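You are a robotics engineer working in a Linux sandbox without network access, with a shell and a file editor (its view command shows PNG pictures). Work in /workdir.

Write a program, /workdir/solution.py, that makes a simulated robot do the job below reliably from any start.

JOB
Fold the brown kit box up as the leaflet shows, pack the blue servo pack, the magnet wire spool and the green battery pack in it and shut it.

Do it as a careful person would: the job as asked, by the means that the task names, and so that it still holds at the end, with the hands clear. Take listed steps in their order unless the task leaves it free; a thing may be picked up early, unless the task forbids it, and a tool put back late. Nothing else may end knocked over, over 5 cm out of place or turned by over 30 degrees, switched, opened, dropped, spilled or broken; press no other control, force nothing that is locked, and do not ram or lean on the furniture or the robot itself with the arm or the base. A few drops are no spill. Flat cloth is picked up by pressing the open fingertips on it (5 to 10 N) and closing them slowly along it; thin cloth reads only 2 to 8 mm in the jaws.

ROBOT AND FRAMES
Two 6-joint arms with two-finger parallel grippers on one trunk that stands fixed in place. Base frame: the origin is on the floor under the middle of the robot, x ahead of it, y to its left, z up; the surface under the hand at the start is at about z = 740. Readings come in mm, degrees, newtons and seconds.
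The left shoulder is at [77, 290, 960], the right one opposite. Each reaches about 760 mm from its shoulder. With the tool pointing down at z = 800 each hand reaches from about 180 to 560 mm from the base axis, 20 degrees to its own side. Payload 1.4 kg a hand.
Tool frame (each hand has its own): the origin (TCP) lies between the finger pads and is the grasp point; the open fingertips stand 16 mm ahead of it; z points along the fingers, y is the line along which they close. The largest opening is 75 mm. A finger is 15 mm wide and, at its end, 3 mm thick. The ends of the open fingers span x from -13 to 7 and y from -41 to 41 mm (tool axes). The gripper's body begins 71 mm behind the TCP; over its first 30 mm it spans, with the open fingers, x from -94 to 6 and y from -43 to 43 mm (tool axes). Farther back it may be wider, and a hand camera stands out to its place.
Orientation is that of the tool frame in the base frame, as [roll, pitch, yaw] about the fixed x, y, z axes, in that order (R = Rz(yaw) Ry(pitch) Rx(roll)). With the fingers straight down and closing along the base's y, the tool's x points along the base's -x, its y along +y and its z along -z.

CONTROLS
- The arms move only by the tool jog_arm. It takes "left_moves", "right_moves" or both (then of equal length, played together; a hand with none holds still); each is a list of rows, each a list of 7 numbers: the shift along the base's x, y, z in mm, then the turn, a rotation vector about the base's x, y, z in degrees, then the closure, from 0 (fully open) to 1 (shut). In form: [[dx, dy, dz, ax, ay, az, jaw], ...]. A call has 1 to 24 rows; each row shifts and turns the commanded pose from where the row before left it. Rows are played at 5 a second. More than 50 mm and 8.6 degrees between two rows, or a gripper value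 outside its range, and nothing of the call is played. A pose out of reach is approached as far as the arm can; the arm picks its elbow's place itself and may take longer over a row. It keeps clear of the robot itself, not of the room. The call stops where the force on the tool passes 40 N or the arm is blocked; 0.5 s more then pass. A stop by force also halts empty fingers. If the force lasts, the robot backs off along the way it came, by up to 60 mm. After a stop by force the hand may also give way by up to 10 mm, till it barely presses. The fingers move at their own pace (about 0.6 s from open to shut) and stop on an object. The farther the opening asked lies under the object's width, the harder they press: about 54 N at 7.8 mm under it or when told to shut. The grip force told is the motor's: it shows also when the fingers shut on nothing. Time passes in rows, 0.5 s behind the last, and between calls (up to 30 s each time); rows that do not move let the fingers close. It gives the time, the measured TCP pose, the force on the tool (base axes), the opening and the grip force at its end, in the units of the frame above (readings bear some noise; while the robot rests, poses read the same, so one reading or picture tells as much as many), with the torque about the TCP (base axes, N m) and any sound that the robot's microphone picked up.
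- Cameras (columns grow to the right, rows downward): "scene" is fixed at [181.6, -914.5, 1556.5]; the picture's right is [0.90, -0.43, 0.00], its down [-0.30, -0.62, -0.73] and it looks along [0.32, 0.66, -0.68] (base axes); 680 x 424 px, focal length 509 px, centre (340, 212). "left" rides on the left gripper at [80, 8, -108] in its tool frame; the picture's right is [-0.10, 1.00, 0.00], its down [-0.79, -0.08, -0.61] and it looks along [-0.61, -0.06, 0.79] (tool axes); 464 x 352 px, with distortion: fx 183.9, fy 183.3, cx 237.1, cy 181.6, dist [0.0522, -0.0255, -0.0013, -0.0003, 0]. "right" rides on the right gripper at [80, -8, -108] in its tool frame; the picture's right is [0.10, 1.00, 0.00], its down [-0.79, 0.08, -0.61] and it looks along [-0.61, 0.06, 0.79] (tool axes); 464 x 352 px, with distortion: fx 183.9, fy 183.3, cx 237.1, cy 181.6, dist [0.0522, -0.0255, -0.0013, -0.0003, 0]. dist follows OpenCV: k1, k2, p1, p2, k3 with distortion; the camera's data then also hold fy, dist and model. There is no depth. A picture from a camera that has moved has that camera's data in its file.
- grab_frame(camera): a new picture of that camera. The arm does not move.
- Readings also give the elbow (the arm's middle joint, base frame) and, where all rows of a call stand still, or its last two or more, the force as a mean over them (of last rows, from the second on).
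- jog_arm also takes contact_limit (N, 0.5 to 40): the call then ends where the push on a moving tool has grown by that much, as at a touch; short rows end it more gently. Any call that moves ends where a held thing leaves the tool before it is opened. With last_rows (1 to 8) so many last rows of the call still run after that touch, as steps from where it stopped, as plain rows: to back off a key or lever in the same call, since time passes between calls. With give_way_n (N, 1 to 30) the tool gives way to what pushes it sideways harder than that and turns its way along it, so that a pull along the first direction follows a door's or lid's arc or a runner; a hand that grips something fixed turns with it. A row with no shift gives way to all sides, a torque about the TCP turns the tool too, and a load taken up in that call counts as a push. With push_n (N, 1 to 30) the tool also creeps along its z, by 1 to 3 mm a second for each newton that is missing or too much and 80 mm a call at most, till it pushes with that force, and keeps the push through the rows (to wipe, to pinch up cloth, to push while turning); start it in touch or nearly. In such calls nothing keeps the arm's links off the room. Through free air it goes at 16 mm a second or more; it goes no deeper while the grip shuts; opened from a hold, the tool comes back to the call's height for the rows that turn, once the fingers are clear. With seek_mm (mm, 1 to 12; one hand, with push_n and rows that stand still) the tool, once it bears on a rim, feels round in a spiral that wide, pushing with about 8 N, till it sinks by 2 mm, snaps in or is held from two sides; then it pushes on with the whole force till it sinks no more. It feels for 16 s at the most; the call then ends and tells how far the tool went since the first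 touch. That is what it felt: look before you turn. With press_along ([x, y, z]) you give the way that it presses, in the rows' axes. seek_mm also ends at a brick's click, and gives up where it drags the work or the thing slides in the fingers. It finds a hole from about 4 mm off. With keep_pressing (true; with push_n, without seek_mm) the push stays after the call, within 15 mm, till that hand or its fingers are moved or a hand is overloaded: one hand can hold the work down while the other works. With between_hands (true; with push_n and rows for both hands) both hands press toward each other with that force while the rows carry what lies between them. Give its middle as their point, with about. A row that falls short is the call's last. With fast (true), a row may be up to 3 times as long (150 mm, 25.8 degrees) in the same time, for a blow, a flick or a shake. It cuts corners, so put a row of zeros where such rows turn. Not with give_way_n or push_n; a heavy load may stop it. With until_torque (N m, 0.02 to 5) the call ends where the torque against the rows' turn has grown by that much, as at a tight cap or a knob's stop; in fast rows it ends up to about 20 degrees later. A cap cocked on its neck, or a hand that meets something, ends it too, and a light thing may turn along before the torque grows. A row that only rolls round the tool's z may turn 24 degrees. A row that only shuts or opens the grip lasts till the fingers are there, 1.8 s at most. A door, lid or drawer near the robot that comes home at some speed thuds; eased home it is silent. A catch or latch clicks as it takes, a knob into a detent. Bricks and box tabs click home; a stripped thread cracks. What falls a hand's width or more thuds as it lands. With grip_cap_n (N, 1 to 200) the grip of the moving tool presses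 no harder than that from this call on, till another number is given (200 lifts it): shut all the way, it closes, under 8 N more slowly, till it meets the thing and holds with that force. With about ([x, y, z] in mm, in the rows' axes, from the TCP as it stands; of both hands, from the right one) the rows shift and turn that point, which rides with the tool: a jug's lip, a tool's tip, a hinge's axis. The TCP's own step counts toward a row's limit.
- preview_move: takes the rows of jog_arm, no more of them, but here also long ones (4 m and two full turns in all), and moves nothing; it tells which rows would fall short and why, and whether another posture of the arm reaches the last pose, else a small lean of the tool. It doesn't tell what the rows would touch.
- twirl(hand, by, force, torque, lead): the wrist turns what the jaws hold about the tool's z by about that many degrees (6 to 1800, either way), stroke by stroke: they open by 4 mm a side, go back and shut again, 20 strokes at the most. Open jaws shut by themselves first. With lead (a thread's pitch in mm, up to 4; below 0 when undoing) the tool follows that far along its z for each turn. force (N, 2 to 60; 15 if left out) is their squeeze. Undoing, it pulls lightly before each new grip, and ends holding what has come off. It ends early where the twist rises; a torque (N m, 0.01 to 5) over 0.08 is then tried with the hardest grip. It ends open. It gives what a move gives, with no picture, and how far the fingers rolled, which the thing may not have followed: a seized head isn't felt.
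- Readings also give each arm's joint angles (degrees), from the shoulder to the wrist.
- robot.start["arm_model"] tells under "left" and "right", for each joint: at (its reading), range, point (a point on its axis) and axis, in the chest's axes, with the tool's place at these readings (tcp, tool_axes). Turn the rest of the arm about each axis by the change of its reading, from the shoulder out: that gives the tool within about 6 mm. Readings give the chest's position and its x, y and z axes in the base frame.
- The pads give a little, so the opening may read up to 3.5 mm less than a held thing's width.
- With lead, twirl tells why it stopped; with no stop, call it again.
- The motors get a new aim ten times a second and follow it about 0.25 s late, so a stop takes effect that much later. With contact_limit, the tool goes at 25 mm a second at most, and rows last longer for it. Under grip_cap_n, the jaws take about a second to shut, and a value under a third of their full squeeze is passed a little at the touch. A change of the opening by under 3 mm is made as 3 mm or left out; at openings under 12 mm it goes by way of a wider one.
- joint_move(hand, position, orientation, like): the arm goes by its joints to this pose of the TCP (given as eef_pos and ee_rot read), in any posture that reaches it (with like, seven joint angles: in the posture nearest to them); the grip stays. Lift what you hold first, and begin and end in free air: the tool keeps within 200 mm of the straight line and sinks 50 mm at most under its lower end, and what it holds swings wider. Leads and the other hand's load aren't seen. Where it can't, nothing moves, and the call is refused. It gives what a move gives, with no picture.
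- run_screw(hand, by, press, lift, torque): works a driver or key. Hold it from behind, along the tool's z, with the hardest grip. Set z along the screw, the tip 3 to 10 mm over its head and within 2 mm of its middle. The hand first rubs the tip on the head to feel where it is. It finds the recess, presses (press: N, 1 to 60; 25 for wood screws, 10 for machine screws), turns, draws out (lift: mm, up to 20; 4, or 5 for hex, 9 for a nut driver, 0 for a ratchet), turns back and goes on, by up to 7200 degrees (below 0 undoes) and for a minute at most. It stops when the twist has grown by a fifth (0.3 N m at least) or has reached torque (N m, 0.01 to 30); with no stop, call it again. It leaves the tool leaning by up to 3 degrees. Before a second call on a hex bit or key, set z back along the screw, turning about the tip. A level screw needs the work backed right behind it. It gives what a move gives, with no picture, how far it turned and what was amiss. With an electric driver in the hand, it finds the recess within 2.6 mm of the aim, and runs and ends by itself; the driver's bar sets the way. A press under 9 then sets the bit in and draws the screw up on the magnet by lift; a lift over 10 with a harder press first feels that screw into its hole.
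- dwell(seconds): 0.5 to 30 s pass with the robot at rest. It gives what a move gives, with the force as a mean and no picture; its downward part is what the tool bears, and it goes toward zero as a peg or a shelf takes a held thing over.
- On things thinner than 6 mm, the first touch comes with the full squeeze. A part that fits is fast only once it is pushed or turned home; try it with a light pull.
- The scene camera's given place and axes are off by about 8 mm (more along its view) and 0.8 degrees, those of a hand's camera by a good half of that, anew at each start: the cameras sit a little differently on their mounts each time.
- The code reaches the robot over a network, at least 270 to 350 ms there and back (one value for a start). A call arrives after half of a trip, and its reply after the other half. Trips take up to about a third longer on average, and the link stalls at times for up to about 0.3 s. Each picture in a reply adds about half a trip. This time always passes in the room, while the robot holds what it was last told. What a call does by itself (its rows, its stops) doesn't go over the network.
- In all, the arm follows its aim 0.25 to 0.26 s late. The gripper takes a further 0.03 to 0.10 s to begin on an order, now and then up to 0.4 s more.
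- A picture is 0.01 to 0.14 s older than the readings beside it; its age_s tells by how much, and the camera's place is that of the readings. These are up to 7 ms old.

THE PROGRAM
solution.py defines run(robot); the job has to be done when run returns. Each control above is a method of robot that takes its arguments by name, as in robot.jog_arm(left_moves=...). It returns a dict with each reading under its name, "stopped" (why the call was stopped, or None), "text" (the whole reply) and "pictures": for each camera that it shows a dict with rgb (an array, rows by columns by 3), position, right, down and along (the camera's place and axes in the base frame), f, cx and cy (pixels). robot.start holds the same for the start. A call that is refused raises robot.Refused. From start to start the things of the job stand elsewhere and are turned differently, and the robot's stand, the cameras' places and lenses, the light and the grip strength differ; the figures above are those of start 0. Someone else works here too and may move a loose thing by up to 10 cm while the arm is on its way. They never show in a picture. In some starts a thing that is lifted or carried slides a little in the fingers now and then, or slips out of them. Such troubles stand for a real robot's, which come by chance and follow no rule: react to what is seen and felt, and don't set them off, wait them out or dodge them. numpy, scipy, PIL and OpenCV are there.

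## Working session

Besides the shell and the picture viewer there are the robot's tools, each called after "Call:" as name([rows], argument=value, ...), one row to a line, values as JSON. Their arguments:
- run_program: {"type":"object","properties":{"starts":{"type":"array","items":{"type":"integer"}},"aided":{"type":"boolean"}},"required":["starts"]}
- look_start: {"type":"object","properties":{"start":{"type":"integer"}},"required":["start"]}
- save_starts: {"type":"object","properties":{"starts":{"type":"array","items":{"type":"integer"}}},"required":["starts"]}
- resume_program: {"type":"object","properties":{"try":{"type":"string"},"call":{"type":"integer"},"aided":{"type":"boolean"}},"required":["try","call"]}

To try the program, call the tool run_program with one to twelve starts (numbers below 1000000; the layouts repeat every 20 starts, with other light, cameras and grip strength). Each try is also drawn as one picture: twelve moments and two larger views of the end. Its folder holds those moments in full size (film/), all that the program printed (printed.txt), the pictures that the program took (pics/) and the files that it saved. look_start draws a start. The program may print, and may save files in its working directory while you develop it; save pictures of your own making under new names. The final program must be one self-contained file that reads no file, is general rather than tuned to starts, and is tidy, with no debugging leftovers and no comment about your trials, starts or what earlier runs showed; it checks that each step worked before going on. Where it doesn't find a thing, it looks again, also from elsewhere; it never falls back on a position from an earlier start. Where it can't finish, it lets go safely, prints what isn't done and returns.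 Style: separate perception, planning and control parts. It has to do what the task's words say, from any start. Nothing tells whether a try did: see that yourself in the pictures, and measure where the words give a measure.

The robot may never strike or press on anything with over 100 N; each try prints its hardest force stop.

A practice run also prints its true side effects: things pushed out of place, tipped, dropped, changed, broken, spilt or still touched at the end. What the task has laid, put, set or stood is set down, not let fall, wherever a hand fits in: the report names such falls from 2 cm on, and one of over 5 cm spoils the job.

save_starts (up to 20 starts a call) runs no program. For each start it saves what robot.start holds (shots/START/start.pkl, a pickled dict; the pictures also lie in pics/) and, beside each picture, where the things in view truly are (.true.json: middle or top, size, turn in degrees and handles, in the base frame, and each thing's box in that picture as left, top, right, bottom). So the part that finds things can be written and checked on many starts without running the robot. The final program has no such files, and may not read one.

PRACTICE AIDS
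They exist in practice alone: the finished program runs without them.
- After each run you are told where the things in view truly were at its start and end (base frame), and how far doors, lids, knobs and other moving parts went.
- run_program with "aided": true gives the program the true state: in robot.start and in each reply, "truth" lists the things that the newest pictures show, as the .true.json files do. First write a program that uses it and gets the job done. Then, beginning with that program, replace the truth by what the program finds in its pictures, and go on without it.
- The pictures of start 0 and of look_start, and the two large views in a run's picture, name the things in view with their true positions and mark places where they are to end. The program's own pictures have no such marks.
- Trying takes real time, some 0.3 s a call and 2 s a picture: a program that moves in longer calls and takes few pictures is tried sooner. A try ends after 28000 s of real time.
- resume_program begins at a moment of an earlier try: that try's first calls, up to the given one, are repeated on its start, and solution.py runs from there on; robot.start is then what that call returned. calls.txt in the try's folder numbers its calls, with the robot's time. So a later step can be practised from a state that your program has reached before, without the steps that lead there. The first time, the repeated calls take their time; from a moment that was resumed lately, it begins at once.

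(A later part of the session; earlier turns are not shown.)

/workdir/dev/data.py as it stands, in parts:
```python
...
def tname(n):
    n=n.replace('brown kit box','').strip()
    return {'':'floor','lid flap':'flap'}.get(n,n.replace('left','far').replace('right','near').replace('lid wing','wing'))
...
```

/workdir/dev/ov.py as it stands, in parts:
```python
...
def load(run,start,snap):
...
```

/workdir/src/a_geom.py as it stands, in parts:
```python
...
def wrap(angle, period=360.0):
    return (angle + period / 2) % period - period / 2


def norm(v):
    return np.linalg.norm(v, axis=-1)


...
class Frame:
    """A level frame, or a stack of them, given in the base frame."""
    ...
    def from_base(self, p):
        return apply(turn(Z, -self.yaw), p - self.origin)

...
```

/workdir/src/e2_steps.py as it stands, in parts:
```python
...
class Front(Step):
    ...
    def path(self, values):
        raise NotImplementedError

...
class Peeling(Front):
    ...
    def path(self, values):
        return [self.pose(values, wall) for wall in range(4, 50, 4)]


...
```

```bash
cd /workdir; python dev/lv.py 076 12 | tail -n 16; grep -A60 "snapshot 8" runs/076_start12/out.txt | grep see | cut -c1-150; python dev/rp.py 076 12 472 520 bw,lid,flap
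```

```text
514 NOTE [('right hand out of reach, approached as far as the arm can', 'row 1 (row 1: joint 4 at its end (1 is at the shoulder); short by
514 STOP ('the right hand fell short: row 1 (row 1: joint 4 at its end (1 is at the shoulder); short by 23.0 mm and 4.0
514 LETGO
515 NOTE [('right hand out of reach, approached as far as the arm can', 'row 4 (row 4: joint 4 at its end (1 is at the shoulder); short by
521 NOTE [('right hand out of reach, approached as far as the arm can', 'row 1 (row 1: joint 4 at its end (1 is at the shoulder); short by
522 NOTE [('right hand out of reach, approached as far as the arm can', 'row 1 (row 1: joint 4 at its end (1 is at the shoulder); short by
522 STOP ('the right hand fell short: row 1 (row 1: joint 4 at its end (1 is at the shoulder); short by 23.0 mm and 4.0
522 LETGO
523 NOTE [('right hand out of reach, approached as far as the arm can', 'row 4 (row 4: joint 4 at its end (1 is at the shoulder); short by
523 STOP ('the right hand fell short: row 4 (row 4: joint 4 at its end (1 is at the shoulder); short by 16.0 mm and 1.0
523 FAILED shutting the lid the right hand fell short: row 4 (row 4: joint 4 at its end (1 is at the shoulder); short by 16.0 mm and 1.0 degrees)
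523 LETGO
524 NOTE [('right hand out of reach, approached as far as the arm can', 'row 4 (row 4: joint 4 at its end (1 is at the shoulder); short by
524 STOP ('the right hand fell short: row 4 (row 4: joint 4 at its end (1 is at the shoulder); short by 17.0 mm and 1.0
524 ABORT Stopped('the right hand fell short: row 4 (row 4: joint 4 at its end (1 is at the shoulder); short by 17.0 mm and 1.0 degrees)')
524 end flap=25 wt=86 iw=93 lid=53 fw=89 nwg=96 fwg=97 ns=89 fs=89 nbe=86 cpu 16
476/1111  see r m0.95/75 (323,47,21) z+4 T(333,46,23) 
480/1118  see r m0.98/115 (320,40,22) z-0 T(333,45,23) 
503/1157  see r m0.96/157 (334,25,23) z+2 T(344,26,25) bw 53/55(2) lid 56/55(2) flap 19/21(4)
510/1173  see r m0.99/108 (334,26,23) z+2 T(344,26,25) flap 24/25(3)
512/1178  see r m0.95/83 (333,26,23) z+3 T(344,26,25) 
518/1186  see r m0.98/110 (336,26,23) z+0 T(344,26,25) 
520/1189  see r m0.97/112 (333,26,23) z+2 T(344,26,25) 
473 r n17 [-9 22 149][-7 67 136] z[12 -16] w46/47 G0 F[0 -1 1] (333,46,23) bw=36 lid=-0  
475 r n3 [-15 18 141][-13 62 128] z[10 -17] w46/47 G0 F[5 4 0] (333,46,23) bw=36 lid=-0  
477 r n15 [17 -208 161][20 -141 176] z[-3 13] w68/68 G0 F[6 -0 -0] (333,46,23) flap=34 lid=-0 bw=36  
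479 r n7 [-42 -330 123][-39 -277 167] z[10 39] w68/68 G0 F[5 -4 -0] (333,45,23) flap=33 lid=-2 bw=31  
481 r n3 [-35 -343 108][-34 -290 152] z[11 38] w68/68 G0 F[-3 4 0] (333,45,23) flap=33 lid=-2 bw=31  
482 r n8 [-36 -263 115][-33 -211 160] z[10 40] w68/68 G0 F[4 -3 -2] (333,45,23) flap=34 lid=0 bw=45  
483 r n5 [-30 -221 147][-29 -169 191] z[10 40] w68/68 G0 F[5 -4 1] (333,45,23) flap=36 lid=2 bw=58  
484 r n8 [-30 -167 163][-29 -115 208] z[10 40] w68/68 G0 F[5 -3 -1] (333,45,23) flap=38 lid=5 bw=71  
485 r n8 [-30 -114 165][-28 -61 209] z[10 39] w68/68 G0 F[6 -1 2] (333,45,23) flap=44 lid=7 bw=84  
486 r n4 [-31 -67 153][-29 -14 196] z[9 38] w68/68 G0 F[-1 -1 3] (333,45,23) flap=50 lid=15 bw=90  
487 r n4 [-31 -30 131][-28 23 174] z[9 38] w68/68 G1 F[0 0 5] (333,45,23) flap=53 lid=31 bw=90  
488 r n1 [-31 -22 123][-28 31 167] z[9 38] w68/68 G1 F[1 -1 4] (333,45,23) flap=52 lid=36 bw=90  
489 r n6 [-30 -15 118][-28 39 165] z[8 40] w72/73 G0 F[-0 -3 2] (331,51,21) flap=42 lid=42 bw=90  
490 r n2 [-27 -14 125][-28 48 161] z[8 30] w72/73 G1 F[-4 -3 0] (330,59,21) flap=45 lid=41 bw=90  
491 r n2 [-25 -5 118][-26 59 136] z[9 16] w67/67 G1 F[-4 -2 2] (330,59,21) flap=59 lid=50 bw=90  
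492 r n2 [-25 0 112][-26 61 117] z[9 6] w61/62 G1 F[-4 -2 1] (330,59,21) flap=62 lid=64 bw=83  
493 r n2 [-26 14 103][-26 69 99] z[9 -3] w56/56 G1 F[-5 -3 -0] (333,52,21) flap=62 lid=70 bw=84  
494 r n2 [-28 26 97][-27 75 86] z[8 -13] w50/51 G0 F[-5 -3 0] (340,36,24) flap=60 lid=75 bw=85  
495 r n2 [-28 33 90][-26 79 76] z[8 -17] w48/47 G0 F[-6 -4 -0] (341,33,24) flap=58 lid=78 bw=86  
496 r n2 [-28 38 87][-27 80 73] z[7 -19] w44/45 G1 F[-6 -5 2] (343,29,24) flap=57 lid=80 bw=86  
497 r n2 [-28 38 76][-27 80 61] z[7 -19] w44/45 G0 F[-1 -0 2] (344,28,24) flap=55 lid=84 bw=87  
498 r n2 [-28 40 73][-27 82 58] z[7 -19] w44/46 G1 F[-7 -5 2] (344,27,24) flap=53 lid=86 bw=87  
499 r n2 [-25 42 75][-23 87 59] z[8 -19] w48/47 G0 F[-5 -5 1] (344,27,24) flap=49 lid=85 bw=87  
500 r n11 [-31 41 58][-27 100 63] z[8 5] w60/60 G1 F[1 0 11] (344,26,25) flap=6 lid=89 bw=90  
501 r n4 [-32 43 57][-29 102 62] z[8 5] w60/60 G0 F[2 0 17] (344,26,25) flap=4 lid=88 bw=90  
502 r n13 [-33 -59 171][-29 -8 214] z[12 38] w66/68 G0 F[3 0 0] (344,26,25) flap=21 lid=55 bw=55  
504 r n24 [-12 -143 213][-5 -98 205] z[1 -11] w46/47 G0 F[-8 -3 -4] (344,26,25) flap=21 lid=53 bw=52  
505 r n8 [-13 -151 213][-4 -91 202] z[1 -11] w62/62 G0 F[-1 -0 -0] (344,26,25) flap=21 lid=53 bw=52  
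507 r n12 [-9 -134 224][12 -63 215] z[4 -8] w74/75 G0 F[2 0 -3] (344,26,25) flap=21 lid=53 bw=52  
509 r n10 [-73 -9 207][-8 27 206] z[-1 1] w74/75 G0 F[7 2 1] (344,26,25) flap=25 lid=53 bw=52  
511 r n16 [-6 21 147][-4 66 135] z[8 -16] w46/47 G0 F[-3 -2 -1] (344,26,25) flap=25 lid=53  
513 r n24 [-13 6 144][-11 71 124] z[6 -17] w68/68 G0 F[6 3 -0] (344,26,25) flap=25 lid=53  
514 r n4 [-1 14 156][2 79 139] z[10 -15] w68/68 G0 F[-3 -3 -1] (344,26,25) flap=25 lid=53  
515 r n9 [-10 7 157][-9 78 136] z[8 -16] w74/75 G0 F[6 4 0] (344,26,25) flap=25 lid=53  
517 r n7 [-81 2 207][-53 72 207] z[0 0] w74/75 G0 F[5 3 2] (344,26,25) flap=25 lid=53  
519 r n7 [-9 15 146][-7 60 132] z[7 -17] w46/47 G0 F[-7 -6 -3] (344,26,25) flap=25 lid=53  
```

```bash
cd /workdir && python dev/lv.py 076 12 404 480; python dev/rp.py 076 12 415 472 bw,lid,flap | cut -c1-150
```

```text
snap /workdir/runs/071_start12/snap_4.pkl 0.4161245154965741 ['stopped', 'text', 'time_s', 'left_eef_pos', 'left_ee_rot', 'left_contact_force', 'left_ft_torque', 'left_gr
404 station (317,229,11) -> (318,47,21) -24>16 2s |l flap 40(6)
406 TOW  l ['far side', (90.0), 180] -0 0 r24 |l flap 40(6) |l flap 39(6)
412 PRESS_DOWN  l 10 21 -3 32 -11 14 r12 |r flap 31/31
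416 LIFT_LID  r 0 -1 -3 r24 |r bw 0/0 flap 39/41
423 LIFT_LID  r 0 -1 -2 r24 |r bw 17/18 flap 39/41
430 RAISE_LID  r 0 -3 -7 r20 |r bw 34/37
436 == snapshot 5
439 parts l gree - T(555,-120,129) blue (544,163,-91) T(551,172,88) magn - T(606,-34,-57)
439 PICK_UP blue servo pack l [180, 0] -1 -1 0 1 3 -1 r12 44
444 SET_DOWN  l [180, 0] -1 -1 0 1 3 -1 r12
447 parts l blue (-29,-25,-181)in T(-30,-23,-2)
447 == snapshot 6
449 parts l gree (547,-136,-54) T(555,-120,129) magn (601,-46,-39) T(606,-34,-57)
452 parts r gree (546,-125,-50) T(555,-120,129) magn (603,-36,-56) T(606,-34,-57)
452 PICK_UP magnet wire spool r [0, 0] 32 0 91 -1 -0 10 r8 48
457 SET_DOWN  r [0, 0] 32 0 91 -1 -0 10 r8
460 parts r magn - T(-27,38,-9)
460 == snapshot 7
463 parts r gree (548,-131,-54) T(555,-120,129)
463 PICK_UP green battery pack r [0, 0] 14 -1 1 -0 1 1 r11 32
469 SET_DOWN  r [0, 0] 14 -1 1 -0 1 1 r11
472 parts r gree (39,-0,91)in T(39,-7,-89)
472 == snapshot 8
477 NOTE [('right hand out of reach, approached as far as the arm can', 'row 8 (row 8: joint 4 at its end (1 is at the shoulder); short by
415 r n9 [-14 -306 70][-14 -259 70] z[3 0] w47/47 G0 F[-4 1 0] (327,51,22) flap=31 bw=0 lid=0  
417 r n11 [-21 -299 12][-21 -276 12] z[3 1] w22/0 G15 F[1 0 7] (327,51,22) flap=37 lid=-0  
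418 r n24 [-18 -291 60][-18 -291 60] z[3 -2] w0/0 G8 F[-1 0 -0] (327,51,22) flap=41 bw=0  row 5 (right hand): the held thing left the tool;
419 l n24 [7 12 2][7 12 2] z[10 -13] w0/0 G13 F[-2 1 24]r n24 [-24 -263 89][-24 -263 89] z[2 -0] w0/0 G9 F[0 1 1] (327,51,22) flap=41 bw=0  
420 r n7 [-18 -294 141][-18 -234 141] z[3 -0] w60/60 G0 F[-0 0 -1] (327,51,22) bw=0 flap=41  
422 r n5 [-18 -309 71][-18 -262 71] z[2 -0] w47/47 G0 F[0 1 1] (327,51,22) flap=41 bw=0 lid=-0  
424 r n11 [-21 -296 14][-21 -276 14] z[3 0] w20/0 G14 F[1 -0 6] (327,51,22) flap=42 lid=-0  
425 r n24 [-18 -229 139][-18 -227 139] z[3 -1] w2/0 G22 F[1 0 2] (328,51,22) flap=53 lid=6 bw=32  
426 r n3 [-19 -259 91][-19 -256 91] z[3 2] w2/0 G22 F[2 1 2] (328,51,22) flap=67 lid=2  
427 r n7 [-21 -291 142][-19 -231 143] z[3 1] w60/60 G0 F[0 0 -1] (328,51,22) flap=41 bw=18  
429 r n9 [-32 -302 108][-32 -302 108] z[8 51] w0/0 G39 F[-4 3 1] (328,51,23) flap=41 bw=18 lid=-0  
431 r n24 [-23 -108 161][-23 -108 161] z[8 38] w0/0 G39 F[5 -2 0] (329,51,23) flap=41 lid=10 bw=72  
432 r n6 [-23 -48 159][-23 -48 159] z[7 35] w0/0 G39 F[0 -3 1] (329,51,23) flap=34 lid=14 bw=90  
433 r n16 [-34 -268 159][-34 -268 159] z[9 39] w0/0 G38 F[-2 1 -1] (329,51,23) flap=34 bw=37 lid=0  
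435 l n5 [10 7 74][10 7 74] z[11 -14] w0/0 G13 F[-0 0 -2] (329,51,23) flap=34 bw=37 lid=0  
436 l n16 [57 255 166][86 324 167] z[1 0] w75/75 G0 F[-1 -1 -3] (329,51,23) flap=34 lid=0 bw=37  
437 r n8 [-208 -380 168][-179 -310 168] z[-0 0] w75/75 G0 F[4 -1 1] (329,51,23) flap=34 lid=0  
438 l n17 [274 6 69][212 35 72] z[-2 0] w68/68 G0 F[-2 2 -0] (329,51,23) flap=34  
440 l n7 [271 3 7][209 30 9] z[-2 -0] w68/68 G0 F[0 0 2] (329,51,23) flap=34  
441 l n7 [260 8 7][220 25 8] z[-2 -0] w44/0 G50 F[-3 4 3] (329,51,23) flap=34  
442 l n2 [258 9 16][218 26 18] z[-2 0] w44/0 G50 F[1 1 -2] (329,51,23) flap=34  
443 l n13 [-51 -41 69][-49 3 70] z[-1 1] w44/0 G50 F[2 -2 -2] (329,51,23) bw=37 lid=0  
445 l n10 [-45 -45 11][-43 -1 11] z[-1 0] w44/0 G50 F[1 -2 7] (329,51,23) bw=37 lid=0  
446 l n11 [-46 -47 84][-44 5 85] z[-1 0] w53/53 G0 F[1 1 -2] (329,51,23) bw=37 lid=0  
448 l n15 [132 -93 77][203 -87 78] z[3 -21] w72/72 G0 F[-5 7 -0] (329,51,23) bw=37 lid=0 flap=34  
450 l n16 [61 252 172][90 321 171] z[0 -0] w75/75 G0 F[2 -1 1] (329,51,23) flap=34 lid=0  
451 r n16 [209 -237 74][174 -174 73] z[28 15] w72/72 G0 F[-8 1 -0] (329,51,23) lid=0 flap=34 bw=37  
453 r n7 [226 -219 6][192 -156 7] z[26 15] w72/72 G0 F[-11 -1 5] (329,51,23) lid=0 bw=37 flap=34  
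454 r n7 [229 -212 7][207 -171 6] z[28 14] w47/0 G49 F[2 -1 6] (329,51,23) lid=0 bw=37 flap=34  
455 r n2 [226 -212 17][203 -171 17] z[27 14] w47/0 G50 F[-2 -0 -2] (329,51,23) lid=0 bw=37 flap=34  
456 r n15 [-13 25 65][-60 19 66] z[-6 31] w47/0 G50 F[5 2 -2] (329,51,23) bw=37 lid=0  
458 r n10 [-17 46 9][-63 39 10] z[-6 32] w47/0 G50 F[-1 -1 4] (332,45,23) bw=36 lid=0  
459 r n11 [-4 49 94][-60 40 94] z[-5 33] w57/57 G0 F[-0 -0 -2] (333,46,23) bw=36 lid=-0  
461 r n24 [6 -278 184][31 -227 184] z[5 -2] w57/56 G0 F[-7 -1 -2] (333,46,23) flap=34 lid=-0 bw=36  
462 r n9 [99 -239 71][153 -221 72] z[5 -13] w57/56 G0 F[-7 -0 -0] (333,46,23) flap=34 lid=-0 bw=36  
464 r n7 [102 -256 6][157 -242 8] z[5 -13] w57/56 G0 F[1 0 2] (333,46,23) lid=-0 flap=34 bw=36  
465 r n7 [111 -254 4][142 -246 5] z[4 -13] w32/0 G50 F[-3 1 4] (333,46,23) lid=-0 flap=34 bw=36  
466 r n2 [113 -254 22][144 -246 23] z[4 -13] w32/0 G50 F[6 -1 -3] (333,46,23) lid=-0 flap=34 bw=36  
467 r n24 [6 -190 168][-17 -168 170] z[3 9] w32/0 G50 F[-6 -1 -3] (333,46,23) flap=34 lid=-0 bw=36  
468 r n9 [37 11 71][6 11 71] z[-0 14] w32/0 G50 F[-6 -4 -1] (333,46,23) bw=36 lid=-0  
470 r n10 [43 -4 7][12 -4 8] z[-0 14] w32/0 G50 F[-4 -1 6] (333,46,23) bw=36  
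471 r n11 [51 -3 87][10 -2 87] z[0 15] w42/41 G0 F[1 0 -2] (333,46,23) bw=36  
```

```bash
cd /workdir && cat > /tmp/q.py <<'EOF'
import sys; sys.path.insert(0,'/workdir/dev')
from data import *
d=glob.glob('/workdir/runs/%03d_start%s'%(int(sys.argv[1]),sys.argv[2]))[0]; log=pickle.load(open(d+'/log.pkl','rb')); base=int(open(d+'/base.txt').read()) if os.path.exists(d+'/base.txt') else 0
T={}; last=None
for i,(k,kw,r) in enumerate(log):
    T.update({tname(t['name']):t for t in r.get('truth',[])}); f=T['floor']; f=Frame(vec(*f['centre'][:2],740),wrap(f['yaw']+180))
    s=' '.join('%s %s %.0f'%(p.name[:4],f.from_base(vec(*T[p.name]['centre'])).round(),wrap(T[p.name].get('yaw',0)-f.yaw)) for p in PARTS if p.name in T and norm(f.from_base(vec(*T[p.name]['centre'])))<110)
    if s!=last: print(i+base,k,s); last=s
EOF
python /tmp/q.py 076 12; cat src/d4_table.py | sed -n 1,60p; cat src/b_kin.py | sed -n 60,107p
```

```text
404 start 
443 jog_arm blue [-36. -19.  72.] -3
445 jog_arm blue [-30. -23.  15.] -3
446 jog_arm blue [-30. -23.  15.] -2
456 jog_arm blue [-30. -23.  15.] -2 magn [-24.  17.  70.] -10
457 grab_frame blue [-30. -23.  15.] -2 magn [-23.  16.  70.] -10
458 jog_arm blue [-29.  -2.  25.] 10 magn [-27.  39.  15.] -9
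459 jog_arm blue [-30.  -2.  25.] 11 magn [-27.  38.  14.] -9
468 jog_arm blue [-30.  -2.  25.] 11 magn [-27.  38.  14.] -9 gree [33.  8. 76.] -89
470 jog_arm blue [-30.  -2.  25.] 11 magn [-27.  38.  14.] -9 gree [39. -7. 14.] -89
471 jog_arm blue [-34.  -2.  25.] 11 magn [-27.  38.  14.] -9 gree [39. -7. 14.] -89
479 jog_arm blue [-34.  -1.  25.] 10 magn [-27.  39.  14.] -9 gree [40. -6. 14.] -89
489 jog_arm blue [-34.  -2.  25.] 11 magn [-29.  37.  14.] -8 gree [39. -7. 14.] -88
490 jog_arm blue [-34.  -2.  25.] 11 magn [-27.  37.  14.] -8 gree [39. -7. 14.] -89
492 jog_arm blue [-34.  -2.  25.] 11 magn [-27.  37.  14.] -8 gree [40. -7. 14.] -89
493 jog_arm blue [-34.  -1.  25.] 11 magn [-27.  38.  14.] -8 gree [40. -6. 14.] -88
494 jog_arm blue [-34.  -1.  25.] 11 magn [-29.  39.  14.] -8 gree [39. -5. 14.] -89
495 jog_arm blue [-34.  -0.  25.] 11 magn [-28.  40.  14.] -8 gree [40. -4. 14.] -89
496 jog_arm blue [-34.  -0.  25.] 12 magn [-28.  41.  14.] -8 gree [40. -4. 14.] -88
497 jog_arm blue [-34.  -1.  25.] 12 magn [-29.  41.  14.] -8 gree [40. -4. 14.] -88
498 jog_arm blue [-34.  -0.  25.] 12 magn [-28.  41.  14.] -8 gree [40. -4. 14.] -88
500 jog_arm blue [-34.   0.  25.] 11 magn [-28.  42.  14.] -9 gree [39. -4. 14.] -89
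502 jog_arm blue [-35.   1.  25.] 11 magn [-28.  42.  14.] -9 gree [39. -4. 14.] -89


# =====================================================================================================
# Perception: the parts, and what else stands on the table
# =====================================================================================================

CELL = 4.0
CELLS = np.stack(np.meshgrid(np.arange(80, 860, CELL), np.arange(-600, 600, CELL), [TABLE_Z]), -1)[:, :, 0]
CLUTTER_HEIGHT = 65.0
PART_FOUND = 0.55


def find_part(picture, eye, part):
    """The frame of the part's likeliest place in a picture, and how well it fits there (1 at best)."""
    way, low, high = part.hue
    colour = (ramp(picture.hue @ way, low, high) * ramp(np.abs(picture.hue @ vec(way[1], -way[0])), 0.45, 0.3)).astype(np.float32)
    height, (places, normals) = part.size[2], part.outline()

    def merit(values):
        def at(image, points):
            return sample(image, picture.project(eye, points))

        spin, centre = turn(Z, values[:, 2])[:, None], (values * vec(1, 1, 0) + TABLE_Z * Z)[:, None]
        foot, out = centre + apply(spin, places), apply(spin, normals)
        faces = ((eye.place - foot) * out).sum(-1) > 0
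        rim = foot - part.bevel * out + scaled(Z, np.where(faces, 1, height - part.bevel))
        seen = at(picture.clear, rim)
        if part.round:
            top = foot + height * Z
            band = (at(colour, foot - 2 * out + 7 * Z) - at(colour, foot + 3 * out)) * faces
            hub = np.tanh((at(picture.light, top - 12 * out) - at(picture.light, centre + height * Z)) / 0.7)
            fit = 0.7 * band + 0.45 * hub + 0.2 * (at(picture.table, top - 3 * out) - at(colour, top - 3 * out))
        else:
            fit = sum(at(colour, rim - margin * out) - at(colour, rim + margin * out) for margin in (2, 5)) / 2
        return (fit * seen).sum(-1) / np.maximum(seen.sum(-1), 0.7 * len(places))

    coloured = sample(colour, picture.project(eye, CELLS + height / 2 * Z)) > 0.5
    _, _, stats, centres = cv2.connectedComponentsWithStats(coloured.astype(np.uint8))
    blobs = [CELLS[0, 0] + CELL * vec(*centre, 0) for centre, area in zip(centres, stats[:, 4] * CELL ** 2) if 100 < area < 9000]
    finds = [search(merit, (x - 28, y - 28, -100), (x + 28, y + 28, 100), 320, 6) for x, y, _ in blobs]
    (x, y, yaw), fit = max(finds, key=lambda find: find[1], default=(ZERO, 0.0))
    return Frame(vec(x, y, TABLE_Z), yaw), fit


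def patch(points, margin=0):
    """The cells that the hull of some points covers."""
    mask = np.zeros(CELLS.shape[:2], np.uint8)
    corners = np.round((points - CELLS[0, 0])[:, :2] / CELL).astype(np.int32)
    cv2.fillConvexPoly(mask, cv2.convexHull(corners), 1)
    return cv2.dilate(mask, disc(margin)) > 0


def disc(radius):
    return cv2.getStructuringElement(cv2.MORPH_ELLIPSE, (2 * round(radius / CELL) + 1,) * 2)


class Slab:
    """Something that stands on some cells of the table, up to a height."""

    def __init__(self, cells, top):
        q = q + self.offsets
        axes = [turn(Z, q[..., 0])]
        for axis, k in ((Y, 1), (Y, 2), (Y, 3), (X, 4), (Z, 5)):
            axes.append(axes[-1] @ turn(axis, q[..., k]))
        places = [self.shoulder + 0 * q[..., :3]]
        for link, offset in zip(axes, (20 * X, UPPER_ARM, FOREARM, WRIST_LINK, ZERO)):
            places.append(places[-1] + apply(link, offset))
        return places, axes

    def tcp(self, q):
        places, axes = self.links(q)
        return places[5] + apply(axes[5], WRIST_TO_TCP), axes[5]

    def deflection(self, q, point, force, torque=ZERO):
        """How far the joints' aim has to lie beyond q for the hand to push with this force at this place."""
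        places, axes = self.links(q)
        torques = [np.sum(link[..., k] * (np.cross(point - place, force) + torque), -1)
                   for place, link, k in zip(places, axes, (2, 1, 1, 1, 0, 2))]
        return np.degrees(np.stack(torques, -1) / 1000 / JOINT_STIFFNESS)

    def balls(self, q):
        places, axes = self.links(q)
        origins = np.stack([places[5] + apply(axes[5], WRIST_TO_TCP), places[4], places[4], places[3], places[2]], -2)
        link = BALLS[:, 0].astype(int)
        return origins[..., link, :] + apply(np.stack(axes[:0:-1], -3)[..., link, :, :], BALLS[:, 1:4])


def joint_room(q):
    return 2 * np.minimum(q - JOINT_LOW, JOINT_HIGH - q).min(-1)


def read_pose(reading, hand):
    return vec(*reading[hand + "_eef_pos"]), Rotation.from_euler("xyz", reading[hand + "_ee_rot"], degrees=True).as_matrix()


def room_to_shelf(centres):
    ahead = np.maximum(centres[..., 0] - SHELF_FRONT, -20)
    beside = np.maximum(centres[..., 2] - SHELF_TOP, SHELF_BOTTOM - centres[..., 2])
    gap = np.where(beside > 0, np.hypot(np.maximum(ahead, 0), beside), np.maximum(ahead, beside))
    return (gap - BALLS[:, 4]).min(-1)


def room_between(a, b):
    """Between the balls of two arms; their last centimetre counts threefold."""
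    a, b = ((centres - SHOULDER["left"]).astype(np.float32) for centres in (a, b))
    square = (a * a).sum(-1)[..., :, None] + (b * b).sum(-1)[..., None, :] - 2 * a @ np.swapaxes(b, -1, -2)
    gap = (np.sqrt(np.abs(square)) - BALL_REACH).min((-1, -2))
    return np.minimum(gap - 8, 3 * (gap - 10))
```

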